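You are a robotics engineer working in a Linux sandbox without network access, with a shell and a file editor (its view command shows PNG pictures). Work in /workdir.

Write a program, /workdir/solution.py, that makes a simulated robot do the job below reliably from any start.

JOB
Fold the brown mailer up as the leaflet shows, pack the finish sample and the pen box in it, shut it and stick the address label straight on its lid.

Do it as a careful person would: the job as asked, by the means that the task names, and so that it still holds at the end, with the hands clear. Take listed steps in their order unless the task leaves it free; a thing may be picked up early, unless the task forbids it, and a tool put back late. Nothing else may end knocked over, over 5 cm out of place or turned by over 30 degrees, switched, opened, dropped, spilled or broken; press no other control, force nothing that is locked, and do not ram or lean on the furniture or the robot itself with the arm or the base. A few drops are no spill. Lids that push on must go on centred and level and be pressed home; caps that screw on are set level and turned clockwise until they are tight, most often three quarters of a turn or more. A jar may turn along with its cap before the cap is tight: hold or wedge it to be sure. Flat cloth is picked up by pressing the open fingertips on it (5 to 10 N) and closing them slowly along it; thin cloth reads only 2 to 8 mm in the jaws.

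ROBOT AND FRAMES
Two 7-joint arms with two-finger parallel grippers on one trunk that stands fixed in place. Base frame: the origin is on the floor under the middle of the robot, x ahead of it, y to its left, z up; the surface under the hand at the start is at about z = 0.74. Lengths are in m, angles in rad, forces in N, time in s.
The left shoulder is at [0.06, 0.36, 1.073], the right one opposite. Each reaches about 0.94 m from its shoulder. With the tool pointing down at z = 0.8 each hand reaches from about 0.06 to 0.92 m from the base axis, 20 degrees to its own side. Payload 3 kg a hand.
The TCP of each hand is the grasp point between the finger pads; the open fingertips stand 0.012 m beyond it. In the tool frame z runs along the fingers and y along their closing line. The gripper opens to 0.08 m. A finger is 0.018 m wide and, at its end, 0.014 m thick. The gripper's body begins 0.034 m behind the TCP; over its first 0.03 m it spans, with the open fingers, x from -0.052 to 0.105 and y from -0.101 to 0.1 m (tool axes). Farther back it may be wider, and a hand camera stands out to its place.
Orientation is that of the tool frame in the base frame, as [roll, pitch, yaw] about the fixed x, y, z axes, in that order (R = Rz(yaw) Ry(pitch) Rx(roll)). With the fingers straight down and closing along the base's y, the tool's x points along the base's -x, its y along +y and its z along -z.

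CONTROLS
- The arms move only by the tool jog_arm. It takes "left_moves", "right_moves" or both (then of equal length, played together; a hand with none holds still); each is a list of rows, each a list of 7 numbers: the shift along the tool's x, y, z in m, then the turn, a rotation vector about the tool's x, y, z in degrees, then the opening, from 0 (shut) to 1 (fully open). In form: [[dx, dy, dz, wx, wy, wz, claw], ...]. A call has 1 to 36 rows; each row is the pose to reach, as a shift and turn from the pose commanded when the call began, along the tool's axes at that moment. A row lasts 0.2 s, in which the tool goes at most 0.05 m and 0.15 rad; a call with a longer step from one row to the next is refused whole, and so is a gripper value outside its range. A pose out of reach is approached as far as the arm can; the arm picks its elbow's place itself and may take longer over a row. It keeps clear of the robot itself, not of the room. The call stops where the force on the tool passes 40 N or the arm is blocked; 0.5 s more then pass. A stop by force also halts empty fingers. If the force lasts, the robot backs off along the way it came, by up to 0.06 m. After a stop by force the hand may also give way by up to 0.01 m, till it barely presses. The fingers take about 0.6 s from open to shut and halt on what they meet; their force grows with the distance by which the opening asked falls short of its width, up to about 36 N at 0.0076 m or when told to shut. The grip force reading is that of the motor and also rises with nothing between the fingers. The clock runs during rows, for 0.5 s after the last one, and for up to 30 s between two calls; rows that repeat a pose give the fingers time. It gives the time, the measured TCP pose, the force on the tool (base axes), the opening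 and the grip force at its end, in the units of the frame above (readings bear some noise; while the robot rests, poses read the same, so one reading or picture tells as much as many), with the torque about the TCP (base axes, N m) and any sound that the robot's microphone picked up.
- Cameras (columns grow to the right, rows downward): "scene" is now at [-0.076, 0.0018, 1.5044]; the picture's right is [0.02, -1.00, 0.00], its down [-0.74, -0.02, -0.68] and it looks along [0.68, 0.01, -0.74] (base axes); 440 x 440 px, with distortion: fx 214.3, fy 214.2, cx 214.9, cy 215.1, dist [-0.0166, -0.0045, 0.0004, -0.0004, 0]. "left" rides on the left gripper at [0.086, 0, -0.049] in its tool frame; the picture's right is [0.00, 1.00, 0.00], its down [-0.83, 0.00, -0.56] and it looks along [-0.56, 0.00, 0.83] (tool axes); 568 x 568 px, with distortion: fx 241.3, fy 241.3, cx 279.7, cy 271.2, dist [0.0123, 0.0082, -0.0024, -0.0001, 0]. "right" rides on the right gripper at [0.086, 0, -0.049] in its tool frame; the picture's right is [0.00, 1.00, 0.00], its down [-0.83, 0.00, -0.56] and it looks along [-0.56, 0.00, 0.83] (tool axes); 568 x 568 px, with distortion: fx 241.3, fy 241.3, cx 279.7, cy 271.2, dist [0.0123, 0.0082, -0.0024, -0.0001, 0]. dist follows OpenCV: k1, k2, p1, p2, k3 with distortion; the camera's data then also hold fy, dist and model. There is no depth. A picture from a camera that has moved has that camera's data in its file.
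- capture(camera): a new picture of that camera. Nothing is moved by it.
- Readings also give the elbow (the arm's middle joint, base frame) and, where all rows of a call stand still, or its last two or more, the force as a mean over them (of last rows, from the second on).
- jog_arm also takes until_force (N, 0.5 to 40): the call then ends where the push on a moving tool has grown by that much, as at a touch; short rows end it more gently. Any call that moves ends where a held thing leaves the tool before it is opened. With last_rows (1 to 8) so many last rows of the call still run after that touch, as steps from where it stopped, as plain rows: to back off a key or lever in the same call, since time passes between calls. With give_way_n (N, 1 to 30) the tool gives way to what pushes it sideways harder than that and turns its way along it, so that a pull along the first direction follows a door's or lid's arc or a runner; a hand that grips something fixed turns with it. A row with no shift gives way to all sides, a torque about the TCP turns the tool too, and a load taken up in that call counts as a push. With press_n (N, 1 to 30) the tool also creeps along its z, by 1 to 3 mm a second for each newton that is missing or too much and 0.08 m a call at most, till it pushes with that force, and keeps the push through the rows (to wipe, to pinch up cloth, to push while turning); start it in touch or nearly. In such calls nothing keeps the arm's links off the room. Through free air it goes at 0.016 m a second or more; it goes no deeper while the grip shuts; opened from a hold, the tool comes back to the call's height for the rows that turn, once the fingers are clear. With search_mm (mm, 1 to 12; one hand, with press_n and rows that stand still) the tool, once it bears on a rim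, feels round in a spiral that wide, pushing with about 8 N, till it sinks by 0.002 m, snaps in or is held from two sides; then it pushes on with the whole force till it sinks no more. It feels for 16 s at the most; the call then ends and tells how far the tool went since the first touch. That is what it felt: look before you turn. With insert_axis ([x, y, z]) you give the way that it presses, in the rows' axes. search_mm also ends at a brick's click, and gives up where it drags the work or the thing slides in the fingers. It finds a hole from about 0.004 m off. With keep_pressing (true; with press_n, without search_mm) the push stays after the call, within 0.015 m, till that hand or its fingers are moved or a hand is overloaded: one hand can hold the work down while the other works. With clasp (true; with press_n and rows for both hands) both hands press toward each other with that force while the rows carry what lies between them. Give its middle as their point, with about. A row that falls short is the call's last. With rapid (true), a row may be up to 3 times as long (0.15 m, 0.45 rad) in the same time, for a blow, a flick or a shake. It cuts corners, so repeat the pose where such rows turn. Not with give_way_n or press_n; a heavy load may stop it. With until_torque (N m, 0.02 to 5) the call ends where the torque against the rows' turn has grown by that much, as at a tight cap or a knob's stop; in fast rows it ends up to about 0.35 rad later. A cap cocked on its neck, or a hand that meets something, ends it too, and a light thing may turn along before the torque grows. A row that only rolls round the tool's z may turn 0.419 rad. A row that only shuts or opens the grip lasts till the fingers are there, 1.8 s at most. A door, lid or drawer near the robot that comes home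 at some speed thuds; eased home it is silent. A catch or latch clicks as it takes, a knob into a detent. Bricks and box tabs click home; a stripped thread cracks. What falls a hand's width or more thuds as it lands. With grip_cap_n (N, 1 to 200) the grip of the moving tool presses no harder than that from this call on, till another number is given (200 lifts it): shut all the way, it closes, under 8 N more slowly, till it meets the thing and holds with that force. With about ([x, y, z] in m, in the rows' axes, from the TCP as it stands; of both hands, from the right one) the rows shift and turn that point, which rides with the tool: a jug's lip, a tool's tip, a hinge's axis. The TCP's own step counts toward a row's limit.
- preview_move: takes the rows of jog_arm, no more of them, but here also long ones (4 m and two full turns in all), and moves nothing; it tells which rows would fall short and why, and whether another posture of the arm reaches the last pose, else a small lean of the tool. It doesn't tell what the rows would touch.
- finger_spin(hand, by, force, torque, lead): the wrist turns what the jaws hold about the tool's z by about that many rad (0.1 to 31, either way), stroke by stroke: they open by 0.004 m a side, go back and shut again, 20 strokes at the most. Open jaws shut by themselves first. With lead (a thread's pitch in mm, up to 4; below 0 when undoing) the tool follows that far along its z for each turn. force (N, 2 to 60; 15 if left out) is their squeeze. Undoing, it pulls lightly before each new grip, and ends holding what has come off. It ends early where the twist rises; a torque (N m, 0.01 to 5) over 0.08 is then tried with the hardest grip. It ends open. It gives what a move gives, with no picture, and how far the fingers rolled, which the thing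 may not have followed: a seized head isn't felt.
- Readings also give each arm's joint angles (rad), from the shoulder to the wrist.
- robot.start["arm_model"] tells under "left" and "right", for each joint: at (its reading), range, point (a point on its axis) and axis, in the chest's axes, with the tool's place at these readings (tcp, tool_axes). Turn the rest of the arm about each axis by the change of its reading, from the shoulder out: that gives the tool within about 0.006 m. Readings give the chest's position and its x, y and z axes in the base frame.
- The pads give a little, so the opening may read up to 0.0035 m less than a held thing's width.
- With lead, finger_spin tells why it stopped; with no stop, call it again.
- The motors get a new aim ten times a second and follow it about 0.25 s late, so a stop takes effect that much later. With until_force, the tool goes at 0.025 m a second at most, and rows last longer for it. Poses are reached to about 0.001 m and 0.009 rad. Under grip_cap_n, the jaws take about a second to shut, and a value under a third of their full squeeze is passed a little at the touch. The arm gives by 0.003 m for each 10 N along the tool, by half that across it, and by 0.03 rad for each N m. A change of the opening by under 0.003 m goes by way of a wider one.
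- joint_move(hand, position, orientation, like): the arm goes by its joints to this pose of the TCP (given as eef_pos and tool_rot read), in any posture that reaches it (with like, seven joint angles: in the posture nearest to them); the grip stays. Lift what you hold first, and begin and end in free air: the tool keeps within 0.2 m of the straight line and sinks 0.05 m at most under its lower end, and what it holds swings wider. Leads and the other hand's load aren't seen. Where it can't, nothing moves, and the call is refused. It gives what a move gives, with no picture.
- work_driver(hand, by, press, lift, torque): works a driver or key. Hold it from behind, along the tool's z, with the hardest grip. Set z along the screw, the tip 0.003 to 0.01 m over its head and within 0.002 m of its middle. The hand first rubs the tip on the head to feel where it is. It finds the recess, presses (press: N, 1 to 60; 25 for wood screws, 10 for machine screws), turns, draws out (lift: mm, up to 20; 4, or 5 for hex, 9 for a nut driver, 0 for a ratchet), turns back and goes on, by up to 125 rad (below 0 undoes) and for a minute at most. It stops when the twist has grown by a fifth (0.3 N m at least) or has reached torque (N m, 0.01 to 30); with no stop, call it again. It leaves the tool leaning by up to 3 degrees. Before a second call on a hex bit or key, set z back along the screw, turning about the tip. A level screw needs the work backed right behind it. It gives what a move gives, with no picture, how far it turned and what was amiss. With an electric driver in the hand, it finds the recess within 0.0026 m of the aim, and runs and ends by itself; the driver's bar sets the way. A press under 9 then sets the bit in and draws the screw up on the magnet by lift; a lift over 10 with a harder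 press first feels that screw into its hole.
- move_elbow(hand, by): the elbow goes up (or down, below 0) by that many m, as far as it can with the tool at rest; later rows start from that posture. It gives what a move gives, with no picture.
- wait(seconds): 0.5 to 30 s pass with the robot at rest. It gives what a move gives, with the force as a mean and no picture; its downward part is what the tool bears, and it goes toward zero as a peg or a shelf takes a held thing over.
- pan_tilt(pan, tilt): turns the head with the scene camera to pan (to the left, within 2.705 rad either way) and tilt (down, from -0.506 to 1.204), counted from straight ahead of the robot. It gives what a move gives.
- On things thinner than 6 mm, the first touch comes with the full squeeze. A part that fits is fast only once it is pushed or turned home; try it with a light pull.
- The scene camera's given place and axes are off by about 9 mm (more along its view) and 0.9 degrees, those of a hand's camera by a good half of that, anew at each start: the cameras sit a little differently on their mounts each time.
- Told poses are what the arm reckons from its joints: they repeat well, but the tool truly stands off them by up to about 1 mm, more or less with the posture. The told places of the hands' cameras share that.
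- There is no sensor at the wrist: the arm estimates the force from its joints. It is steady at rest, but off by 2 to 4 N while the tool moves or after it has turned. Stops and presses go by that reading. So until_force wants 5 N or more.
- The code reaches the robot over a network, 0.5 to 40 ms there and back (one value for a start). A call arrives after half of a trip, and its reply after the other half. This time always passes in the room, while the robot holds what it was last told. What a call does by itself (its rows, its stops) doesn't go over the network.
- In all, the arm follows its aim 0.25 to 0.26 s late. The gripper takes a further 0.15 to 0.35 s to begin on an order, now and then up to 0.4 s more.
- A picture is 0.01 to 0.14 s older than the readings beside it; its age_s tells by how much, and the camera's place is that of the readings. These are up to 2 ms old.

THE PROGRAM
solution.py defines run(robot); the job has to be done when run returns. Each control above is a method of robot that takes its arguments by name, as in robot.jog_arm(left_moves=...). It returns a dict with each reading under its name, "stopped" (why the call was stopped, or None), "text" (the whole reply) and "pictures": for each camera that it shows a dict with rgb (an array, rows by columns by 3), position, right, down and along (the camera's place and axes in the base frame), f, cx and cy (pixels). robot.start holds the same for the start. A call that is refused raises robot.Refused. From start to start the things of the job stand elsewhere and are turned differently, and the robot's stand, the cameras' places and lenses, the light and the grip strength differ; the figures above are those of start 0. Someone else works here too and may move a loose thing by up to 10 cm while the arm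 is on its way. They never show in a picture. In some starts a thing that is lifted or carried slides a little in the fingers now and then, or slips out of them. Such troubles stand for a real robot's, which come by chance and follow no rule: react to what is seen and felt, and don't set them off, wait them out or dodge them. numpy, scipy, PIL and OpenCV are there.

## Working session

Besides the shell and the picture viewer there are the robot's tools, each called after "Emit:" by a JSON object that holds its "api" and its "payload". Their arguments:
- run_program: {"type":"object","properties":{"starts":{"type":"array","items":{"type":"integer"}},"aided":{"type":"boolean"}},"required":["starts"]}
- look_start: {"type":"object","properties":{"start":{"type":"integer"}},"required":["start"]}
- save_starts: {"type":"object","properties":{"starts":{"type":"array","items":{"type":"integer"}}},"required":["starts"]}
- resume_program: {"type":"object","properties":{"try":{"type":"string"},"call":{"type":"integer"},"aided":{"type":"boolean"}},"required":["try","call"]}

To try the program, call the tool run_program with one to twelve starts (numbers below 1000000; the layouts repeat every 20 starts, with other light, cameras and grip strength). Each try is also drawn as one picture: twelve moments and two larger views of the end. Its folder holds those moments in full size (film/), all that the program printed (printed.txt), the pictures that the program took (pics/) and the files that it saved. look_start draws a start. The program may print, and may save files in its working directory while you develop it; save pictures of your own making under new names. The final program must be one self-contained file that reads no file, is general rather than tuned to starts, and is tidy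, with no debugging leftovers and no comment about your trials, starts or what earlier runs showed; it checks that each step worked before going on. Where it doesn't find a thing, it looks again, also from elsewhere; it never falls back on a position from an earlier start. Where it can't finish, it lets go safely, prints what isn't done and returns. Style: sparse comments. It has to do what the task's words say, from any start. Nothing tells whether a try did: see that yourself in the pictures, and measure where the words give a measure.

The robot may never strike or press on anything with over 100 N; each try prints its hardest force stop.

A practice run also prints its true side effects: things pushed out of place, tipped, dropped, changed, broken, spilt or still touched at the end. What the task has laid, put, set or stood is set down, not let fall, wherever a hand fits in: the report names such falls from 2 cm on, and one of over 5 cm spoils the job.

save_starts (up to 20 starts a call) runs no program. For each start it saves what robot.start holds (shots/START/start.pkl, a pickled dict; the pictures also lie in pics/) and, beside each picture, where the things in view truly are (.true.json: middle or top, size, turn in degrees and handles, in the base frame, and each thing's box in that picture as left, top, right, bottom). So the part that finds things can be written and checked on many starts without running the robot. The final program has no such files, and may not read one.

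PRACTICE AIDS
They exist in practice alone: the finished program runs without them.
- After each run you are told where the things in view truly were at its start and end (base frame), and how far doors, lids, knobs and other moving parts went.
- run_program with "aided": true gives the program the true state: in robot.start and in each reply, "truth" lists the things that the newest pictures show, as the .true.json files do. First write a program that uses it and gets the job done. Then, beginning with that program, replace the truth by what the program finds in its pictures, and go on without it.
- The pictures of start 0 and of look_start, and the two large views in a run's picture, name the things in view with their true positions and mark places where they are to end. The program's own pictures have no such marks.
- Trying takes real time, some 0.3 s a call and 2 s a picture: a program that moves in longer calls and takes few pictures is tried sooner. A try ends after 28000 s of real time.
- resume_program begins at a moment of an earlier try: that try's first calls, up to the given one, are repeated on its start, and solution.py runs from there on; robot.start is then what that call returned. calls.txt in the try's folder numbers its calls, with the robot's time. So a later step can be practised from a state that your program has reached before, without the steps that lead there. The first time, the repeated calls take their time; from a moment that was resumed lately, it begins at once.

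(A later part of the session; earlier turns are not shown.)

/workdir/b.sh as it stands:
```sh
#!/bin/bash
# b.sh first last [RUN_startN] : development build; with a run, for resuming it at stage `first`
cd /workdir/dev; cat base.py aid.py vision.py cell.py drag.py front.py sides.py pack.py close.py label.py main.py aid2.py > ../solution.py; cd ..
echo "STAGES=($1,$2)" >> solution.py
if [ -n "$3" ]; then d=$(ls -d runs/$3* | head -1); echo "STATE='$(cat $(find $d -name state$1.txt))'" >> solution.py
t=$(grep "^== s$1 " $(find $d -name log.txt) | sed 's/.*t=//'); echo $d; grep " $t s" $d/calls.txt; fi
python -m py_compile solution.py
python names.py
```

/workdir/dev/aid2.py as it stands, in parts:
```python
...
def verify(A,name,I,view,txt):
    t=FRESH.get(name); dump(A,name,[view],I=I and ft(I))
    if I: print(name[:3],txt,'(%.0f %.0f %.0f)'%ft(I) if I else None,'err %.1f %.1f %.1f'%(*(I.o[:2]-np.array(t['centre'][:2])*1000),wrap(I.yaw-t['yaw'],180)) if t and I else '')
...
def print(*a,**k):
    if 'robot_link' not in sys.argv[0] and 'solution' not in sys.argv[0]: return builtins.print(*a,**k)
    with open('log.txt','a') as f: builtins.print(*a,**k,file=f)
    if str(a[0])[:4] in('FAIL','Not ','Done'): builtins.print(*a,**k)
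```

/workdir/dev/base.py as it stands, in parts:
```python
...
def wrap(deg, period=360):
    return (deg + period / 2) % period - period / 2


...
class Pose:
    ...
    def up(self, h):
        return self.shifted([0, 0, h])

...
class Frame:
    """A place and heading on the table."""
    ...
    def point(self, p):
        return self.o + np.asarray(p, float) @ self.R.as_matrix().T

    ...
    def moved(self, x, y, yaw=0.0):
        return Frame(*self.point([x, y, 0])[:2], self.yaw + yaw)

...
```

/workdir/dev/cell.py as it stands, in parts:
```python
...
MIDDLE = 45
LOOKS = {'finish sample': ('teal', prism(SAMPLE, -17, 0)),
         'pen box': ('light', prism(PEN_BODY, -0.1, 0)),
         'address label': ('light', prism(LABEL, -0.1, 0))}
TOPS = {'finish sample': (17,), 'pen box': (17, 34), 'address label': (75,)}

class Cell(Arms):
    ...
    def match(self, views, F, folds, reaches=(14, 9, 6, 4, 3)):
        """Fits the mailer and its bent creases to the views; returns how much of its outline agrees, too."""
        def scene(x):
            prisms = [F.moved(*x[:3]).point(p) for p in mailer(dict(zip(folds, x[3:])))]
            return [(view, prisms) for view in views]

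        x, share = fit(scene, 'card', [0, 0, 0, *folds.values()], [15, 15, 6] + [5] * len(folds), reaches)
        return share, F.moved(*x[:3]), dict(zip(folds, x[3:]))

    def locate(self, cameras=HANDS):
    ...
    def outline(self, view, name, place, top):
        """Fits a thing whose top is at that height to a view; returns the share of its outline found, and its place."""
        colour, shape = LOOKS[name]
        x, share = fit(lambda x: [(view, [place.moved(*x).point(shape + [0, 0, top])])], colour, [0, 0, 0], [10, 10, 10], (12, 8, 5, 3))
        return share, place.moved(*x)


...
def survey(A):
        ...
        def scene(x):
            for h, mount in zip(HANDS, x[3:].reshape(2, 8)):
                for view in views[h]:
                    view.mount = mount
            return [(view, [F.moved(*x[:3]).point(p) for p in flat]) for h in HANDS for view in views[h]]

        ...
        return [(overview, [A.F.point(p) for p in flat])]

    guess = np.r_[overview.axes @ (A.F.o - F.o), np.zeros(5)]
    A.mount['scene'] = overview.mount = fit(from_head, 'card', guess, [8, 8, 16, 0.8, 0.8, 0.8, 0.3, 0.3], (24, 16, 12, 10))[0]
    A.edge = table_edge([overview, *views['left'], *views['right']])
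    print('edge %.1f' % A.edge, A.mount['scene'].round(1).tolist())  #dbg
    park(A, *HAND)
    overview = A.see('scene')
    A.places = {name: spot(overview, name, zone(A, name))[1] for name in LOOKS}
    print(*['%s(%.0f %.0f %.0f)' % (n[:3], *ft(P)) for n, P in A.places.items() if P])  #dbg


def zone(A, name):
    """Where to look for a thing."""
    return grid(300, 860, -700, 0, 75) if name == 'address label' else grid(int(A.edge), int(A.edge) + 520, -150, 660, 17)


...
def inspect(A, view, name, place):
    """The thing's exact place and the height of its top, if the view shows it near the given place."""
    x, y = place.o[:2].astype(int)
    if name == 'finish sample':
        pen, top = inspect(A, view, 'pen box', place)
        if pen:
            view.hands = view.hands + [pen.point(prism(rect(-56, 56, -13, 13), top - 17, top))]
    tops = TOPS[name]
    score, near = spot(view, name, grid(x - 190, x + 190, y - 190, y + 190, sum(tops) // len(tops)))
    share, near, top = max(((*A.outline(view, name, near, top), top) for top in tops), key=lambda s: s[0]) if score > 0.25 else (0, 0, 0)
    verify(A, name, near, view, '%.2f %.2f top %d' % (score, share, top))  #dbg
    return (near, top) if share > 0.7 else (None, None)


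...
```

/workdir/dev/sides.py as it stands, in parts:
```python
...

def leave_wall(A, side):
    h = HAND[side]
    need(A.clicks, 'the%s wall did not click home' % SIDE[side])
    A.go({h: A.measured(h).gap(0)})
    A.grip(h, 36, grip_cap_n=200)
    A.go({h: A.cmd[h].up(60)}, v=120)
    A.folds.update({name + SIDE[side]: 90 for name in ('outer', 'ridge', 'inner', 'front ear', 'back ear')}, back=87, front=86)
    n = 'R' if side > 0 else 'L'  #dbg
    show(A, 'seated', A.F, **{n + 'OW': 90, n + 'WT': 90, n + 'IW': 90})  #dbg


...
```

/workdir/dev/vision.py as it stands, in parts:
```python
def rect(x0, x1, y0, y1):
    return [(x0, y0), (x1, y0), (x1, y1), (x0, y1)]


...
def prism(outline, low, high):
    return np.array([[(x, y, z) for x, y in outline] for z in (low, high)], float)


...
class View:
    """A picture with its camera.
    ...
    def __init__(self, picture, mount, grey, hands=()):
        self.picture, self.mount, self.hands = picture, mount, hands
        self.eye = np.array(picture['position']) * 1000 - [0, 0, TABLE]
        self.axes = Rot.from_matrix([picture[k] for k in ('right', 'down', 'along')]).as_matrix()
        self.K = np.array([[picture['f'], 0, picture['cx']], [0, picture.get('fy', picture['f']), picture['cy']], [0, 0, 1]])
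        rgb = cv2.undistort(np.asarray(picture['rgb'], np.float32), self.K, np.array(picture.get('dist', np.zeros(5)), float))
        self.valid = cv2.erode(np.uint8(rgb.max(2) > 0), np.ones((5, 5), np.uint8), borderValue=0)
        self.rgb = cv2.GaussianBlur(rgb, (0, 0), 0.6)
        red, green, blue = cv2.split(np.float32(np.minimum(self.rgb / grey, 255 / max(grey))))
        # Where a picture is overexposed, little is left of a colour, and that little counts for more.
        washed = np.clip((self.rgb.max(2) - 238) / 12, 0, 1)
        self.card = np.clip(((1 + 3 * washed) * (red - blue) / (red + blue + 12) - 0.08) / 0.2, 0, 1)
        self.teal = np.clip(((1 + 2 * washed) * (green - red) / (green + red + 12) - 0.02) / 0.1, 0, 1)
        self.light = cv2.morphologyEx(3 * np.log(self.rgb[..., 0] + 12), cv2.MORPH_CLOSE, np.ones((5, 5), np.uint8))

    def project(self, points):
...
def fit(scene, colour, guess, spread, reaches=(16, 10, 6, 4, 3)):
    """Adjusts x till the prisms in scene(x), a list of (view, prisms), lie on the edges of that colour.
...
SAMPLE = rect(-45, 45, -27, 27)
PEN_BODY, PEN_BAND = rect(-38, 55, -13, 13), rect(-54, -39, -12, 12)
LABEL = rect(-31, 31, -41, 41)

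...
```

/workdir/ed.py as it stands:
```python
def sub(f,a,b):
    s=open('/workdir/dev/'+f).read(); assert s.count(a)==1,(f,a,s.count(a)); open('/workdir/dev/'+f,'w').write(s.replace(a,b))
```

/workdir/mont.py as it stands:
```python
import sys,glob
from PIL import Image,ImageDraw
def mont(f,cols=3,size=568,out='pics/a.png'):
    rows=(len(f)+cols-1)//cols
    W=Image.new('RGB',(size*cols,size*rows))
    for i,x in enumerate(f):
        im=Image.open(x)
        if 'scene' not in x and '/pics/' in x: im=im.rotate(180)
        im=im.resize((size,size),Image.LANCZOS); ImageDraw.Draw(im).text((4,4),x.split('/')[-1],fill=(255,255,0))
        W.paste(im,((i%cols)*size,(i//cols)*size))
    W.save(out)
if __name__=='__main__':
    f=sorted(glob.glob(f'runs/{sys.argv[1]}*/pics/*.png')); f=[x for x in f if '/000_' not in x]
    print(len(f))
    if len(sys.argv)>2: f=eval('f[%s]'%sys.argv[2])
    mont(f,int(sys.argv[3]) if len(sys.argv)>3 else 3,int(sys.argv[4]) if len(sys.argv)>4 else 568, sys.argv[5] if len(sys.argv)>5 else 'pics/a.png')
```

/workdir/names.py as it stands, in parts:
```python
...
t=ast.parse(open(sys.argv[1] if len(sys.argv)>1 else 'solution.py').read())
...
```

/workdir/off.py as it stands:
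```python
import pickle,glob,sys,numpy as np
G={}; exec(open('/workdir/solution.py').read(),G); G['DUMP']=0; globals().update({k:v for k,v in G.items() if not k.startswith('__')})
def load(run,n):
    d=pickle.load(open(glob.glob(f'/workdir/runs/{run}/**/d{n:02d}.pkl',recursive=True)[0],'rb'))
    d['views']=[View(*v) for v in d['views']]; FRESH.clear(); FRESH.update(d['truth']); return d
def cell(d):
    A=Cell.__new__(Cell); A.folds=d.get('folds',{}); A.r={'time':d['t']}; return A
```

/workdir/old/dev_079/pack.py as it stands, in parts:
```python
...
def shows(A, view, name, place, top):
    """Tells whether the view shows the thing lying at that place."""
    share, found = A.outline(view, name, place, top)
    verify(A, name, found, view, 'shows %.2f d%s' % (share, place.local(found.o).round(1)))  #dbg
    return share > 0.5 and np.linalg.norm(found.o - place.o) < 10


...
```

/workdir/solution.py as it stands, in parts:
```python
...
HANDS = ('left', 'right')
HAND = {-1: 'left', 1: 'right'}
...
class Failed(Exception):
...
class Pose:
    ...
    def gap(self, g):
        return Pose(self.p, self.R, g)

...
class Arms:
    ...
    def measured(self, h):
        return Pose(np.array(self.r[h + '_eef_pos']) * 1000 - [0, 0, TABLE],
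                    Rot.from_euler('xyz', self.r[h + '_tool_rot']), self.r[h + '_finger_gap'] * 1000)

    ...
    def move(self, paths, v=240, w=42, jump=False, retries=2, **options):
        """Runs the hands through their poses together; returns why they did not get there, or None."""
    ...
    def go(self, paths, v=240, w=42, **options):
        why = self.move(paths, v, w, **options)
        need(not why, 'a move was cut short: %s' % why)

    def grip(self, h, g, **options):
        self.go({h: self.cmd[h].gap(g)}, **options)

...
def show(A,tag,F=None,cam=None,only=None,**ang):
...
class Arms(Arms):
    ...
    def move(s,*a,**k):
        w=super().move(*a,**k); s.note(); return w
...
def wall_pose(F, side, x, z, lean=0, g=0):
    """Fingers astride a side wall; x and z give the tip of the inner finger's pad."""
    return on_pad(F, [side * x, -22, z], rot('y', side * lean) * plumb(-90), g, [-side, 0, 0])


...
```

View /workdir/pics/a.png

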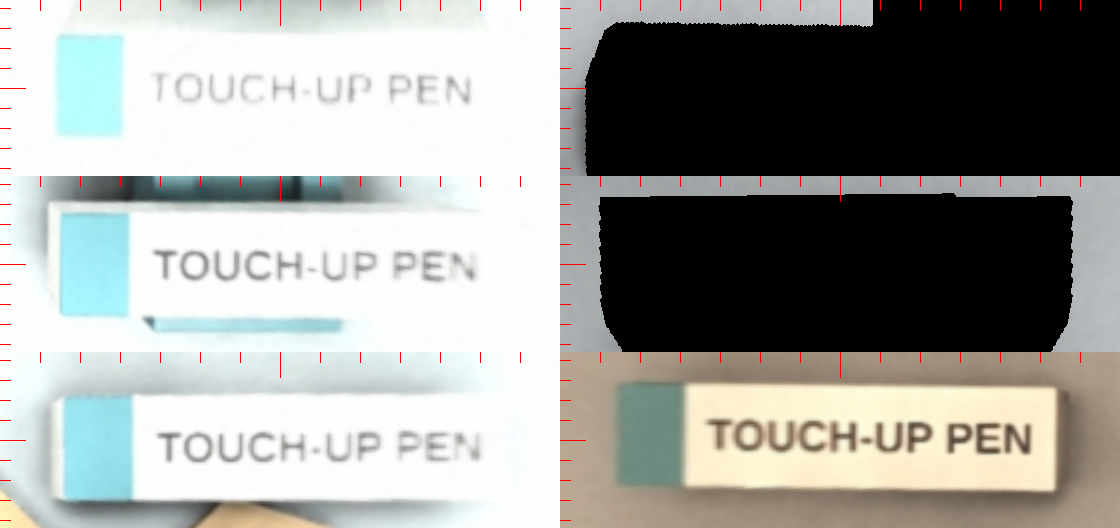

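```bash
cd /workdir && cat > /tmp/e.py <<'E'
from ed import sub
sub('vision.py', """        self.light = cv2.morphologyEx(3 * np.log(self.rgb[..., 0] + 12), cv2.MORPH_CLOSE, np.ones((5, 5), np.uint8))
""", """        shade = 3 * np.log(self.rgb[..., 0] + 12)
        self.light = cv2.morphologyEx(shade, cv2.MORPH_CLOSE, np.ones((5, 5), np.uint8))
        self.dark = cv2.morphologyEx(-shade, cv2.MORPH_CLOSE, cv2.getStructuringElement(cv2.MORPH_ELLIPSE, (11, 11)))
""")
sub('vision.py', """PEN_BODY, PEN_BAND = rect(-38, 55, -13, 13), rect(-54, -39, -12, 12)
""", """PEN_BODY, PEN_BAND, PEN_WORDS = rect(-38, 55, -13, 13), rect(-54.5, -38.5, -12.5, 12.5), rect(-32, 49, -3.5, 3.5)
""")
sub('cell.py', """LOOKS = {'finish sample': ('teal', prism(SAMPLE, -17, 0)),
         'pen box': ('light', prism(PEN_BODY, -0.1, 0)),
         'address label': ('light', prism(LABEL, -0.1, 0))}
""", """LOOKS = {'finish sample': ('teal', [SAMPLE], 17),
         'pen box': ('light', [PEN_BODY], 0.1),
         'pen box print': ('dark', [PEN_BAND, PEN_WORDS], 0.1),
         'address label': ('light', [LABEL], 0.1)}
""")
sub('cell.py', """        colour, shape = LOOKS[name]
        x, share = fit(lambda x: [(view, [place.moved(*x).point(shape + [0, 0, top])])], colour, [0, 0, 0], [10, 10, 10], (12, 8, 5, 3))
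        return share, place.moved(*x)
""", """        def scene(x):
            return [(view, [place.moved(*x).point(prism(shape, top - thickness, top)) for shape in shapes])]

        colour, shapes, thickness = LOOKS[name]
        x, share = fit(scene, colour, [0, 0, 0], [10, 10, 10], (12, 8, 5, 3))
        return share, place.moved(*x)
""")
sub('cell.py', "zone(A, name))[1] for name in LOOKS}", "zone(A, name))[1] for name in TOPS}")
sub('cell.py', """    share, near, top = max(((*A.outline(view, name, near, top), top) for top in tops), key=lambda s: s[0]) if score > 0.25 else (0, 0, 0)
    verify(A, name, near, view, '%.2f %.2f top %d' % (score, share, top))  #dbg
    return (near, top) if share > 0.7 else (None, None)
""", """    if score < 0.25:
        return None, None
    share, found, top = max(((*A.outline(view, name, near, top), top) for top in tops), key=lambda s: s[0])
    if name == 'pen box' and share <= 0.7:
        # On a table that looks as white as the pen box, only the print on it shows.
        sample = A.places['finish sample']
        top = 34 if sample and np.linalg.norm(sample.o - near.o) < 39 else 17
        share, found = A.outline(view, 'pen box print', near, top)
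    verify(A, name, found, view, '%.2f %.2f top %d' % (score, share, top))  #dbg
    return (found, top) if share > 0.7 else (None, None)
""")
E
PYTHONPATH=. python /tmp/e.py && ./b.sh 0 99 && cat > t13.py <<'E'
from off import *
import off,glob,sys
from multiprocessing import Pool
def job(a):
    f,gain=a
    d=pickle.load(open(f,'rb'))
    if d['kind']!='pen box' or 'pen box' not in d['truth'] or not d['I']: return
    p,m,g,h=d['views'][0]; h=h[:8]
    if gain!=1:
        k=gain*140/np.median(p['rgb']); p={**p,'rgb':np.clip(p['rgb']*k,0,255).astype(np.uint8)}
    v=View(p,m,g,h); A=cell(d); s=d['truth'].get('finish sample'); t=d['truth']['pen box']
    A.places={'finish sample':s and Frame(*np.array(s['centre'][:2])*1000,0)}
    out=[]; G['verify']=lambda A,n,I,v,txt:out.append(txt)
    I,top=inspect(A,v,'pen box',Frame(*d['I']))
    near=np.linalg.norm(np.array(t['centre'][:2])*1000-v.eye[:2])<130
    return f,near,out,I and (np.linalg.norm(I.o[:2]-np.array(t['centre'][:2])*1000).round(1),round(wrap(I.yaw-t['yaw'],180),1),round(top-(t['centre'][2]*1000-731.5)))
if __name__=='__main__':
    cv2.setNumThreads(1)
    for pat,gain in(('runs/102_start315/d*.pkl',1),('runs/09[0-5]*/d0*.pkl',1),('runs/09[0-5]*/d0*.pkl',1.9),('runs/08[4-9]*/d0*.pkl',2.3)):
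        R=[r for r in Pool(8).map(job,[(f,gain) for f in sorted(glob.glob(pat))]) if r]
        print(pat,gain,len(R),'near',sum(r[1] for r in R))
        for r in R:
            if '315' in pat or r[1] and not r[3] or r[3] and (r[3][0]>4 or abs(r[3][1])>2 or abs(r[3][2])>3): print('  ',*r)
E
nproc; time python t13.py | cut -c1-150 | head -70
```

```text
2
runs/102_start315/d*.pkl 1 9 near 4
   runs/102_start315/d02.pkl False ['0.41 0.14 top 17'] None
   runs/102_start315/d04.pkl False ['0.48 0.19 top 17'] None
   runs/102_start315/d06.pkl True ['0.79 0.99 top 17'] (np.float64(3.1), np.float64(0.5), 0)
   runs/102_start315/d07.pkl True ['0.56 0.80 top 17'] (np.float64(2.1), np.float64(0.2), 0)
   runs/102_start315/d08.pkl True ['0.69 0.96 top 34'] (np.float64(1.3), np.float64(-0.3), 0)
   runs/102_start315/d10.pkl False ['0.62 0.97 top 34'] (np.float64(0.9), np.float64(-0.5), 0)
   runs/102_start315/d12.pkl False ['0.61 0.97 top 34'] (np.float64(1.2), np.float64(-0.3), 0)
   runs/102_start315/d14.pkl True ['0.87 0.80 top 34'] (np.float64(1.0), np.float64(0.3), 0)
   runs/102_start315/d16.pkl False ['0.62 0.97 top 34'] (np.float64(0.8), np.float64(-0.4), 0)
runs/09[0-5]*/d0*.pkl 1 0 near 0
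runs/09[0-5]*/d0*.pkl 1.9 0 near 0
runs/08[4-9]*/d0*.pkl 2.3 30 near 17
   runs/084_start22/d02.pkl True ['0.32 0.21 top 17'] None
   runs/084_start22/d06.pkl True [] None
   runs/084_start22/d07.pkl True ['0.60 0.19 top 34'] None
   runs/084_start22/d09.pkl True ['0.88 0.87 top 34'] (np.float64(16.6), np.float64(0.1), 0)
   runs/084_start23/d08.pkl True ['0.54 0.61 top 34'] None
   runs/084_start23/d09.pkl True ['0.55 0.14 top 17'] None
   runs/084_start25/d02.pkl True ['0.43 0.18 top 17'] None
   runs/084_start25/d04.pkl True ['0.41 0.12 top 17'] None
   runs/084_start25/d08.pkl True ['0.47 0.79 top 34'] (np.float64(157.6), np.float64(49.7), 18)
   runs/084_start26/d06.pkl True [] None
   runs/084_start26/d07.pkl True ['0.52 0.11 top 17'] None
   runs/084_start26/d09.pkl True ['1.00 0.53 top 34'] None
   runs/084_start31/d06.pkl True [] None
   runs/084_start31/d07.pkl True [] None
   runs/084_start31/d08.pkl True ['0.59 0.08 top 17'] None
   runs/084_start34/d06.pkl True ['0.57 0.23 top 34'] None
real	0m15.811s
user	0m27.507s
sys	0m0.677s
```

```bash
cd /workdir && sed -i "s#for pat,gain in.*#for pat,gain in(('runs/0[7-9]*/d*.pkl',1),('runs/102_start2*/d*.pkl',1),('runs/084*/d0*.pkl',1.85)):#; s/Pool(8)/Pool(2)/; s/<130/<100/" t13.py && time python t13.py | sed 's/np.float64//g' | cut -c1-150 | head -70
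```

```text
runs/0[7-9]*/d*.pkl 1 145 near 60
   runs/072_start16/d04.pkl False ['0.53 0.98 top 17'] ((1.6), (-2.3), 0)
   runs/074_start16/d04.pkl False ['0.57 0.98 top 17'] ((2.2), (4.7), 0)
   runs/077_start8/d04.pkl True ['0.58 0.71 top 17'] ((40.6), (0.1), 0)
   runs/078_start28/d05.pkl True ['0.60 0.58 top 17'] None
   runs/079_start28/d05.pkl True ['0.60 0.55 top 17'] None
   runs/084_start23/d04.pkl False ['0.64 0.86 top 34'] ((25.3), (7.5), 18)
   runs/084_start26/d02.pkl False ['0.89 0.98 top 34'] ((26.9), (-0.4), 18)
runs/102_start2*/d*.pkl 1 24 near 6
runs/084*/d0*.pkl 1.85 30 near 9
   runs/084_start23/d08.pkl True ['0.51 0.17 top 34'] None
   runs/084_start25/d08.pkl True ['0.51 0.28 top 17'] None
   runs/084_start26/d06.pkl True ['0.42 0.30 top 17'] None
   runs/084_start26/d09.pkl True ['1.17 0.27 top 34'] None
real	1m23.594s
user	2m11.899s
sys	0m3.222s
```

```bash
cd /workdir && python - <<'E'
from off import *
ims=[]
for r,n,gain in(('077_start8',4,1),('078_start28',5,1),('084_start23',4,1),('084_start26',2,1),('084_start23',8,1.85),('084_start25',8,1.85),('084_start26',6,1.85),('084_start26',9,1.85)):
    d=load(r,n); im=np.asarray(d['views'][0].picture['rgb'],float)
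    if gain>1: im=np.clip(im*gain*140/np.median(im),0,255)
    ims.append(cv2.resize(im.astype(np.uint8),(320,320),interpolation=cv2.INTER_AREA)); print(len(d['views'][0].hands),d['views'][0].grey_.round(2),end=' ')
cv2.imwrite('pics/a.png',np.vstack([np.hstack(ims[:4]),np.hstack(ims[4:])])[...,::-1])
E
```

```text
8 [0.95 1.01 1.04] 8 [1.02 1.02 0.96] 8 [0.97 1.02 1.02] 8 [0.99 1.02 1.  ] 8 [0.97 1.02 1.02] 8 [1. 1. 1.] 8 [0.99 1.02 1.  ] 8 [0.99 1.02 1.  ] 
```

View /workdir/pics/a.png

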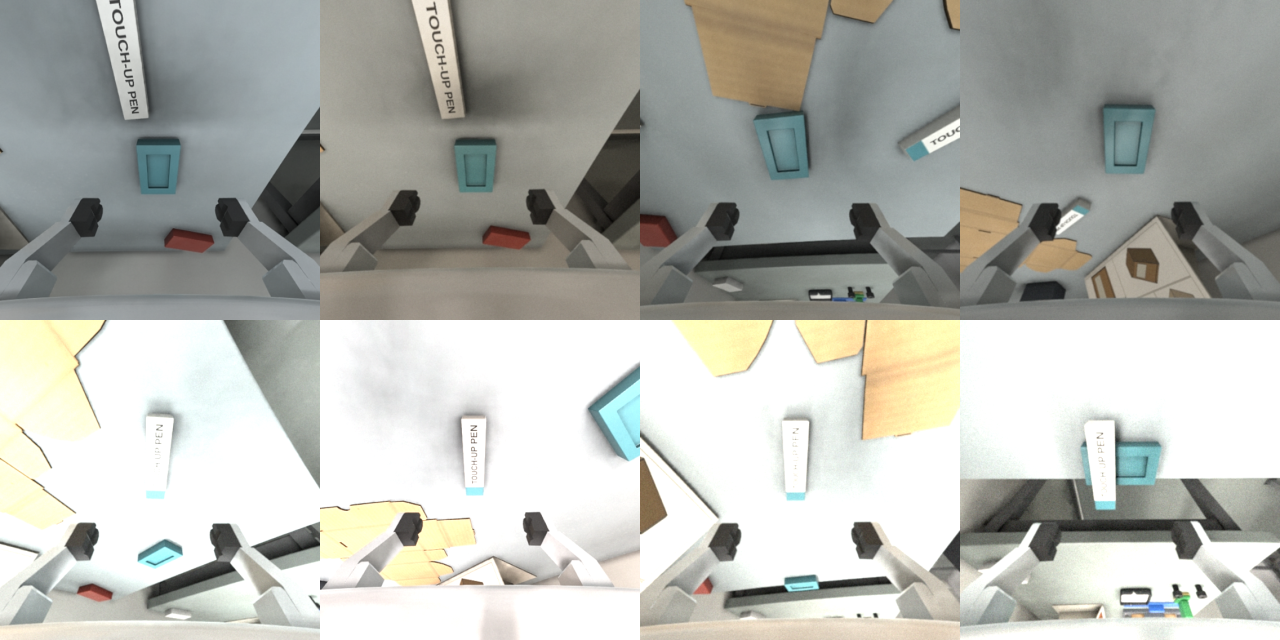

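```bash
cd /workdir && for s in 258 140 20004 1003 712; do echo "--$s"; W=150 ./lg 096_start$s 7 8 | grep -E "^(rolled|shut|hard|z[0-9]|   heard|STOP)" | cut -c1-120 | sed 's/stopped in row.*//' ; done
```

```text
--258
rolled t=292  BW? FW? l(-2 -5 2|28.3) r(0 1 0|2.8)
shut t=296  BW? FW? l(-3 -4 -5|9.8)e(0 0 -2/0) r(2 0 2|2.8)e(0 0 2/1)
STOP 298.4 
z21.4 d0.0 t=321  BW? FW? l(-4 -2 33|9.1)e(1 3 12/1) r(0 1 -3|3.8)
   heard click
z19.7 d1.6 t=336  BW? FW? l(-4 0 31|9.1)e(1 3 12/1) r(-3 3 -3|4.2)
rolled t=374  BW? FW? l(2 2 -2|2.8) r(-3 1 0|28.0)
shut t=379  BW? FW? l(4 2 2|2.8) r(-2 1 -5|10.1)e(0 0 -2/0)
STOP 381.0 
   heard click
z15.9 d4.6 t=390  BW? FW? l(1 4 -2|2.8) r(3 -3 25|9.5)e(-1 2 12/1)
--140
rolled t=277  BW? FW? l(0 -3 -2|28.1) r(-1 2 -3|2.8)
shut t=282  BW? FW? l(-3 -2 -7|9.8) r(-1 1 1|2.8)
STOP 284.0 
z21.5 d0.0 t=307  BW? FW? l(-3 -2 33|9.0)e(0 3 12/1) r(5 2 3|3.8)
z20.1 d1.7 t=322  BW? FW? l(0 -2 30|9.2)e(1 3 13/1) r(5 1 6|4.0)
   heard click
z19.2 d0.4 t=336  BW? FW? l(-2 1 30|9.2)e(1 3 12/1) r(5 2 5|4.0)
z18.5 d1.5 t=352  BW? FW? l(-3 0 32|9.2)e(1 3 13/1) r(5 3 6|4.1)
rolled t=390  BW? FW? l(8 1 5|2.8) r(-1 1 3|28.3)
shut t=395  BW? FW? l(8 0 8|2.8) r(-1 1 -1|15.4)
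hard t=398  BW? FW? l(8 1 8|2.8) r(0 0 -2|9.0)
STOP 399.7 
   heard click
z15.6 d5.7 t=410  BW? FW? l(4 2 3|2.8) r(7 -4 28|9.4)e(-1 2 12/0)
--20004
rolled t=236  BW? FW? l(5 5 2|27.8) r(-3 1 0|2.7)
shut t=241  BW? FW? l(4 4 -4|13.8) r(-3 1 4|2.7)e(0 0 2/1)
hard t=243  BW? FW? l(3 5 -6|8.7)e(0 0 -2/1) r(-1 1 5|2.7)e(0 0 2/1)
STOP 245.5 
z16.7 d3.6 t=269  BW? FW? l(-6 -2 31|9.3)e(0 2 11/1) r(0 -4 0|3.9)e(2 0 -0/1)
   heard click
z15.6 d2.4 t=284  BW? FW? l(-2 -3 30|9.5)e(1 2 13/1) r(0 -2 1|3.9)e(2 2 -0/1)
rolled t=322  BW? FW? l(-2 -4 -2|2.7) r(-3 -3 2|28.3)
shut t=327  BW? FW? l(-1 -2 2|2.7) r(-4 -3 -2|15.8)
hard t=330  BW? FW? l(-4 -3 2|2.7) r(-1 -2 -4|9.0)e(0 0 -2/1)
STOP 331.8 
   heard click
z15.7 d5.5 t=341  BW? FW? l(-6 -3 0|2.7) r(7 -1 24|9.5)e(-1 2 12/0)
--1003
rolled t=325  BW? FW? l(2 -2 1|28.1) r(1 2 1|2.7)
shut t=329  BW? FW? l(1 -1 -1|13.8) r(1 2 5|2.7)e(-1 0 2/1)
hard t=332  BW? FW? l(1 -1 -4|8.8)e(0 0 -2/1) r(2 1 6|2.7)e(0 0 2/0)
STOP 334.4 
z17.0 d3.7 t=358  BW? FW? l(-5 -4 30|9.3)e(0 2 12/1) r(1 6 -5|4.0)
   heard click
z15.7 d2.4 t=373  BW? FW? l(-4 -5 33|9.3)e(1 3 13/1) r(2 3 -4|4.1)
rolled t=411  BW? FW? l(0 -1 -5|2.7) r(-2 1 0|28.4)
shut t=415  BW? FW? l(1 0 0|2.7) r(-2 3 -6|9.6)
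STOP 417.8 
   heard click
z15.7 d6.1 t=427  BW? FW? l(-1 2 -3|2.7) r(5 -5 30|9.3)e(-1 2 13/0)
--712
rolled t=257  BW? FW? l(3 1 0|28.1) r(-4 0 2|2.9)
shut t=261  BW? FW? l(2 1 -6|13.5) r(-3 -1 4|2.9)e(-1 0 2/1)
hard t=264  BW? FW? l(-1 2 -7|8.9)e(0 0 -2/1) r(0 -2 6|2.9)e(1 0 2/1)
STOP 266.6 
z16.9 d3.4 t=290  BW? FW? l(-4 -3 30|9.1)e(0 2 11/1) r(4 -4 2|4.2)
   heard click
z15.6 d2.1 t=305  BW? FW? l(-5 -2 31|9.3)e(1 3 12/1) r(4 -4 3|4.4)
rolled t=343  BW? FW? l(1 -2 2|2.9) r(-3 0 5|28.1)
shut t=347  BW? FW? l(1 -3 6|2.9) r(-3 -1 0|15.6)
hard t=350  BW? FW? l(-2 -2 6|2.9)e(-1 0 2/1) r(1 -2 -2|9.1)
STOP 351.9 
   heard click
z16.4 d5.3 t=361  BW? FW? l(-3 -3 3|2.9) r(5 -2 30|9.3)e(0 2 13/0)
```

```bash
cd /workdir && ./b.sh 7 7 096_start258 && cat >> solution.py <<'E'
FINE[:]=['LOW','LWT','LIW','FW','BW','LFE','LBE']
_lw=leave_wall
def leave_wall(A,side):
    h=HAND[side]
    show(A,'pre',A.F,'left scene right')
    A.go({h: A.measured(h).gap(0)})
    show(A,'unload',A.F)
    A.grip(h, 24)
    show(A,'open',A.F,'left')
    A.move({h: wall_pose(A.F, side, 79.8, 6).gap(24)}, v=8)
    show(A,'palm z%.1f'%(A.measured(h).p[2]-12),A.F,'left')
    A.go({h: A.measured(h).gap(24)})
    A.go({h: wall_pose(A.F, side, 79.8, 17).gap(24)})
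    A.grip(h, 0, grip_cap_n=200)
    show(A,'squeeze',A.F,'left')
    _lw(A,side)
    raise Failed('enough')
E
```

```text
runs/096_start258
156 270.1 s jog_arm
```

Emit:
{"api": "resume_program", "payload": {"try": "runs/096_start258", "call": 156, "aided": true}}

```text
start 258: the program ran to its end; ended at 353 s after 61 calls; force stops 0; side effects: none; picture: runs/103_start258/film.png
truly, at the start (base frame, m): brown mailer middle [0.514, 0.048, 0.741], turned -153.0 degrees; finish sample middle [0.417, 0.247, 0.748], turned 64.0 degrees; brown mailer inside top [0.516, 0.044, 0.743], turned -153.0 degrees; pen box middle [0.627, 0.404, 0.748], turned 110.0 degrees; address label middle [0.466, -0.316, 0.815], turned -78.0 degrees; brown mailer lid middle [0.586, -0.096, 0.741], turned to -0.0 degrees (shut 90.0, open 0.0); brown mailer tuck flap middle [0.62, -0.163, 0.741], turned to -0.0 degrees (shut 90.0, open 0.0); brown mailer right lid wing middle [0.503, -0.138, 0.741], turned to 0.0 degrees (shut 90.0, open 0.0); brown mailer back wall middle [0.55, -0.025, 0.741], turned to -0.0 degrees (shut 90.0, open 0.0); brown mailer left lid wing middle [0.67, -0.054, 0.741], turned to 0.0 degrees (shut 90.0, open 0.0); brown mailer right back ear middle [0.458, -0.07, 0.741], turned to 0.0 degrees (shut 90.0, open 0.0); label feeder middle [0.508, -0.307, 0.777], turned -78.0 degrees; brown mailer left back ear middle [0.641, 0.023, 0.741], turned to 0.0 degrees (shut 90.0, open 0.0); brown mailer left front ear middle [0.569, 0.165, 0.741], turned to -0.0 degrees (shut 90.0, open 0.0); brown mailer front wall middle [0.477, 0.12, 0.741], turned to 0.0 degrees (shut 90.0, open 0.0); brown mailer right outer wall middle [0.413, -0.003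, 0.741], turned to -0.0 degrees (shut 90.0, open 0.0)
truly, at the end (base frame, m): brown mailer middle [0.474, 0.111, 0.741], turned -90.0 degrees; finish sample middle [0.699, 0.494, 0.748], turned 0.0 degrees; brown mailer inside top [0.478, 0.111, 0.743], turned -90.0 degrees; pen box middle [0.72, 0.495, 0.765], turned -90.0 degrees; address label middle [0.466, -0.316, 0.815], turned -78.0 degrees; brown mailer tuck flap middle [0.517, 0.111, 0.926], turned to 0.3 degrees (shut 90.0, open 0.0); brown mailer right lid wing middle [0.524, 0.018, 0.85], turned to 1.4 degrees (shut 90.0, open 0.0); brown mailer right front ear middle [0.443, 0.036, 0.771], turned to 103.6 degrees (shut 90.0, open 0.0); brown mailer left lid wing middle [0.522, 0.204, 0.85], turned to 1.4 degrees (shut 90.0, open 0.0); brown mailer right wall top middle [0.475, -0.035, 0.742], turned to 0.6 degrees (shut 90.0, open 0.0); brown mailer right outer wall middle [0.475, -0.002, 0.742], turned to 0.4 degrees (shut 90.0, open 0.0); brown mailer right back ear middle [0.505, 0.036, 0.77], turned to 102.8 degrees (shut 90.0, open 0.0); brown mailer lid middle [0.523, 0.111, 0.85], turned to 6.5 degrees (shut 90.0, open 0.0); brown mailer right inner wall middle [0.475, -0.067, 0.743], turned to 0.4 degrees (shut 90.0, open 0.0); brown mailer left wall top middle [0.473, 0.191, 0.801], turned to 88.0 degrees (shut 90.0, open 0.0); brown mailer front wall middle [0.421, 0.11, 0.771], turned to 86.9 degrees (shut 90.0, open 0.0)
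truly, parts that move: brown mailer lid turns from 90 (shut) to 0 (open) degrees: -0 at the start, -2 to 18.9 on the way, 6.5 at the end; brown mailer tuck flap turns from 90 (shut) to 0 (open) degrees: -0 at the start, -30.6 to 89.1 on the way, 0.3 at the end; brown mailer right lid wing turns from 90 (shut) to 0 (open) degrees: 0 at the start, 0 to 2.7 on the way, 1.4 at the end; brown mailer back wall turns from 90 (shut) to 0 (open) degrees: -0 at the start, -4.3 to 96.1 on the way, 88 at the end; brown mailer left lid wing turns from 90 (shut) to 0 (open) degrees: 0 at the start, 0 to 1.9 on the way, 1.4 at the end; brown mailer right back ear turns from 90 (shut) to 0 (open) degrees: 0 at the start, -8.5 to 172 on the way, 102.8 at the end; brown mailer left back ear turns from 90 (shut) to 0 (open) degrees: 0 at the start, -1 to 172 on the way, 89.4 at the end; brown mailer left front ear turns from 90 (shut) to 0 (open) degrees: -0 at the start, -0 to 172 on the way, 89.4 at the end
FAILED enough
```

```bash
cd /workdir && W=190 ./lg 103_start258 | grep -E "^(rolled|shut|hard|z[0-9]|   heard|STOP|pre|unl|open|palm|sq|seat|pinch)" | cut -c1-170 | sed 's/stopped in row.*//'; ls runs/103_start258/pics/*.png | tail -10; python mont.py 103 -9:-3 3 440
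```

```text
rolled t=292 M(-1 -3 2) -0/0  [88.6 65.0 90.3 87.6 77.4 92.1 89.0] l(-2 -4 2|28.3) r(0 1 -1|2.8)
shut t=296 M(-2 -2 6) -0/2  [90.4 58.8 120.2 90.7 78.3 89.9 90.0] l(-3 -3 -5|9.5)e(-1 0 -2/0) r(2 1 2|2.8)e(1 1 2/0)
STOP 298.5 
pinch t=299 M(0 -3 2) -0/0  [90.4 59.1 120.3 90.7 78.9 89.9 90.0] l(-2 0 3|8.8) r(1 1 -1|2.8)
pinch t=314 M(1 -3 2) -0/1 RBE=172 [90.4 60.7 118.9 90.5 81.7 89.9 90.0] l(0 0 4|8.8)e(0 0 2/0) r(-2 2 0|4.6)
z17.2 d3.0 t=322 M(1 -2 2) -0/0  [89.7 78.8 101.5 82.2 87.1 89.4 89.4] l(-5 -3 30|9.5)e(0 2 11/1) r(-1 0 -3|3.8)
   heard click
pinch t=333 M(1 0 2) 1/0 RFE=172 [89.6 84.8 95.7 87.0 89.4 89.4] l(-2 -2 27|9.5)e(1 3 10/1) r(-2 0 -3|4.2)
z16.0 d2.2 t=337 M(1 1 2) 1/0  [89.6 89.6 90.8 87.1 88.0 89.4 89.4] l(-3 -2 32|9.5)e(1 3 12/1) r(-1 2 -3|4.2)
pre t=337 M(1 1 2) 1/0  [89.6 89.6 90.8 87.1 88.0 89.4] l(-3 -2 32|9.5)e(1 3 12/1) r(-1 2 -3|4.2)
unload t=337 M(0 1 2) 1/0  [89.6 89.7 90.7 87.1 88.0 89.4] l(-1 -3 3|9.5) r(-3 3 -4|4.2)
open t=338 M(-1 -1 2) 3/0  [89.5 88.5 90.8 86.9 88.0 89.4] l(-1 -1 1|24.5) r(-3 2 -2|3.8)
palm z15.8 t=340 M(-1 -1 2) 3/0  [90.4 90.5 89.9 86.9 88.0 90.0] l(-1 0 24|24.5)e(2 3 10/1) r(-4 1 -2|3.8)
squeeze t=343 M(-1 -2 2) 3/0  [89.7 89.5 91.0 86.9 88.0 89.5] l(0 1 0|9.1) r(-2 1 -2|3.8)
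seated t=346 M(-1 -2 2) 3/0  [89.5 88.0 91.3 86.9 88.0 89.4] l(0 0 -2|36.0) r(-1 0 -4|3.8)
runs/103_start258/pics/202_right.png
runs/103_start258/pics/231_left.png
runs/103_start258/pics/232_scene.png
runs/103_start258/pics/233_right.png
runs/103_start258/pics/236_left.png
runs/103_start258/pics/238_left.png
runs/103_start258/pics/242_left.png
runs/103_start258/pics/246_scene.png
runs/103_start258/pics/247_left.png
runs/103_start258/pics/248_right.png
13
```

View /workdir/pics/a.png

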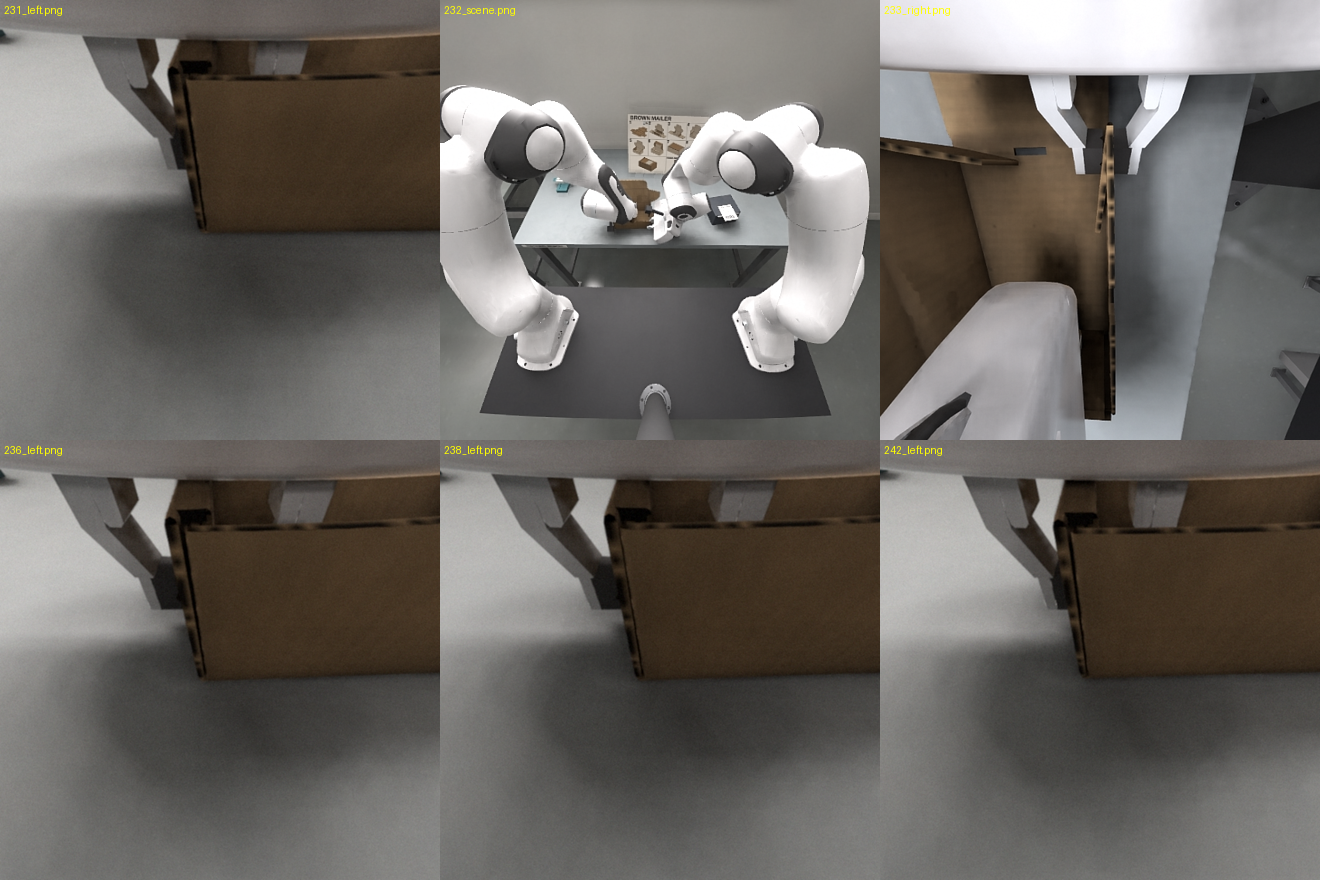

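```bash
cd /workdir && grep -E " 33[3-9]\.. s" runs/096_start258/calls.txt; cat >> solution.py <<'E'
def HOOK(A):
    A.cmd={h:A.measured(h).gap(0) for h in HANDS}; A.clicks=1; print('z',A.measured('left').p[2]-12)
    p=A.measured('left').p; q=wall_pose(A.F,-1,79.8,9).p; A.F=Frame(*(A.F.o+p-q)[:2]-[3,0],A.F.yaw)
    leave_wall(A,-1)
E
```

```text
194 333.6 s jog_arm
195 336.1 s wait
196 336.8 s jog_arm
197 337.9 s jog_arm
198 339.0 s jog_arm
```

Emit:
{"api": "resume_program", "payload": {"try": "runs/096_start258", "call": 195, "aided": true}}

```text
start 258: the program ran to its end; ended at 353 s after 22 calls; force stops 1, the hardest at 43 N; side effects: none; picture: runs/104_start258/film.png
truly, at the start (base frame, m): brown mailer middle [0.514, 0.048, 0.741], turned -153.0 degrees; finish sample middle [0.417, 0.247, 0.748], turned 64.0 degrees; brown mailer inside top [0.516, 0.044, 0.743], turned -153.0 degrees; pen box middle [0.627, 0.404, 0.748], turned 110.0 degrees; address label middle [0.466, -0.316, 0.815], turned -78.0 degrees; brown mailer lid middle [0.586, -0.096, 0.741], turned to -0.0 degrees (shut 90.0, open 0.0); brown mailer tuck flap middle [0.62, -0.163, 0.741], turned to -0.0 degrees (shut 90.0, open 0.0); brown mailer right lid wing middle [0.503, -0.138, 0.741], turned to 0.0 degrees (shut 90.0, open 0.0); brown mailer back wall middle [0.55, -0.025, 0.741], turned to -0.0 degrees (shut 90.0, open 0.0); brown mailer left lid wing middle [0.67, -0.054, 0.741], turned to 0.0 degrees (shut 90.0, open 0.0); brown mailer right back ear middle [0.458, -0.07, 0.741], turned to 0.0 degrees (shut 90.0, open 0.0); label feeder middle [0.508, -0.307, 0.777], turned -78.0 degrees; brown mailer left back ear middle [0.641, 0.023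, 0.741], turned to 0.0 degrees (shut 90.0, open 0.0); brown mailer left front ear middle [0.569, 0.165, 0.741], turned to -0.0 degrees (shut 90.0, open 0.0); brown mailer front wall middle [0.477, 0.12, 0.741], turned to 0.0 degrees (shut 90.0, open 0.0); brown mailer right outer wall middle [0.413, -0.003, 0.741], turned to -0.0 degrees (shut 90.0, open 0.0)
truly, at the end (base frame, m): brown mailer middle [0.473, 0.11, 0.741], turned -89.0 degrees; finish sample middle [0.699, 0.494, 0.748], turned 0.0 degrees; brown mailer inside top [0.477, 0.11, 0.743], turned -89.0 degrees; pen box middle [0.72, 0.495, 0.765], turned -90.0 degrees; address label middle [0.466, -0.316, 0.815], turned -78.0 degrees; brown mailer tuck flap middle [0.518, 0.111, 0.926], turned to 0.3 degrees (shut 90.0, open 0.0); brown mailer right lid wing middle [0.524, 0.018, 0.85], turned to 1.4 degrees (shut 90.0, open 0.0); brown mailer right front ear middle [0.443, 0.035, 0.771], turned to 103.6 degrees (shut 90.0, open 0.0); brown mailer left lid wing middle [0.522, 0.204, 0.85], turned to 1.4 degrees (shut 90.0, open 0.0); brown mailer right wall top middle [0.475, -0.036, 0.742], turned to 0.4 degrees (shut 90.0, open 0.0); brown mailer right outer wall middle [0.475, -0.003, 0.742], turned to 0.4 degrees (shut 90.0, open 0.0); brown mailer right back ear middle [0.505, 0.036, 0.771], turned to 102.7 degrees (shut 90.0, open 0.0); brown mailer lid middle [0.524, 0.111, 0.85], turned to 6.6 degrees (shut 90.0, open 0.0); brown mailer right inner wall middle [0.476, -0.068, 0.743], turned to 0.4 degrees (shut 90.0, open 0.0); brown mailer left wall top middle [0.472, 0.191, 0.801], turned to 90.3 degrees (shut 90.0, open 0.0); brown mailer front wall middle [0.42, 0.109, 0.771], turned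 to 86.7 degrees (shut 90.0, open 0.0)
truly, parts that move: brown mailer lid turns from 90 (shut) to 0 (open) degrees: -0 at the start, -0 to 18.1 on the way, 6.6 at the end; brown mailer tuck flap turns from 90 (shut) to 0 (open) degrees: -0 at the start, -0 to 0.3 on the way, 0.3 at the end; brown mailer right lid wing turns from 90 (shut) to 0 (open) degrees: 0 at the start, 0 to 2.6 on the way, 1.4 at the end; brown mailer back wall turns from 90 (shut) to 0 (open) degrees: -0 at the start, -0 to 87.9 on the way, 87.5 at the end; brown mailer left lid wing turns from 90 (shut) to 0 (open) degrees: 0 at the start, 0 to 1.5 on the way, 1.4 at the end; brown mailer right back ear turns from 90 (shut) to 0 (open) degrees: 0 at the start, -1 to 172 on the way, 102.7 at the end; brown mailer left back ear turns from 90 (shut) to 0 (open) degrees: 0 at the start, 0 to 97.1 on the way, 89.4 at the end; brown mailer left front ear turns from 90 (shut) to 0 (open) degrees: -0 at the start, -0 to 95.8 on the way, 89.4 at the end
FAILED enough
```

```bash
cd /workdir && W=190 ./lg 104_start258 | cut -c1-170 | sed 's/stopped in row.*//';  python mont.py 104 -9:-3 6 300; python - <<'E'
from mont import mont
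import glob
f=sorted(glob.glob('runs/104_start258/pics/*_left.png')); print([x[-12:] for x in f]); mont(f[-5:-1],4,330)
E
```

```text
z 20.0
pre t=336 M(-1 2 2) 1/0 L=7 RBE=103 RFE=172 [90.1 80.9 99.5 86.8 87.6 89.6] l(-4 -1 31|9.1) r(-3 3 -3|4.2)
unload t=337 M(-1 2 2) 1/0  [90.1 80.9 99.5 86.8 87.6 89.6] l(-3 -1 30|9.1) r(-3 2 -3|4.2)
open t=339 M(-4 0 2) 4/0  [89.6 79.8 99.4 86.8 87.6 89.4] l(-1 0 -1|24.1) r(-4 2 -3|4.2)
STOP 340.4 
palm z15.9 t=340 M(-3 0 2) 4/0  [89.5 91.3 88.0 86.8 87.5 89.4] l(-1 1 2|24.1) r(-4 1 -2|4.2)
squeeze t=343 M(-3 0 1) 3/0  [90.0 91.7 88.8 86.8 87.5 89.5] l(-2 2 0|9.5) r(0 0 -2|4.2)
seated t=346 M(-4 0 2) 4/0  [89.5 90.4 89.0 86.8 87.5 89.4] l(0 -1 -1|36.0) r(-2 1 -4|4.2)
FAILED enough
9
['233_left.png', '238_left.png', '240_left.png', '244_left.png', '249_left.png']
```

View /workdir/pics/a.png

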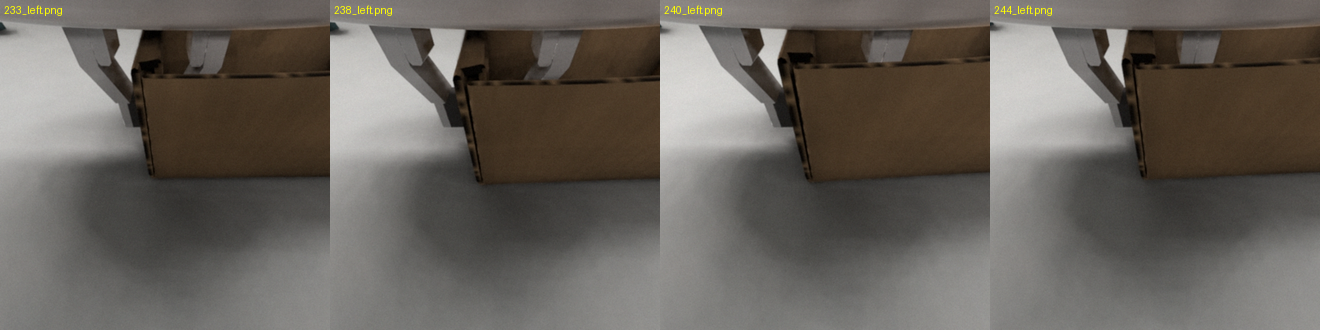

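```bash
cd /workdir && cat > /tmp/e.py <<'E'
from ed import sub
sub('sides.py', """def leave_wall(A, side):
    h = HAND[side]
""", """def leave_wall(A, side):
    \"\"\"Opens the fingers and presses the wall's top square before the hand rises.\"\"\"
    h = HAND[side]
""")
sub('sides.py', """    A.grip(h, 36, grip_cap_n=200)
    A.go({h: A.cmd[h].up(60)}, v=120)
""", """    A.grip(h, 36, grip_cap_n=200)
    A.move({h: wall_pose(A.F, side, 79.8, 7, g=36)}, v=8, until_force=18)
    show(A, 'square z%.1f' % (A.measured(h).p[2] - 12), A.F)  #dbg
    A.go({h: A.measured(h).gap(36).up(60)}, v=120)
""")
E
PYTHONPATH=. python /tmp/e.py && ./b.sh 0 99
```

```text
(no output)
```

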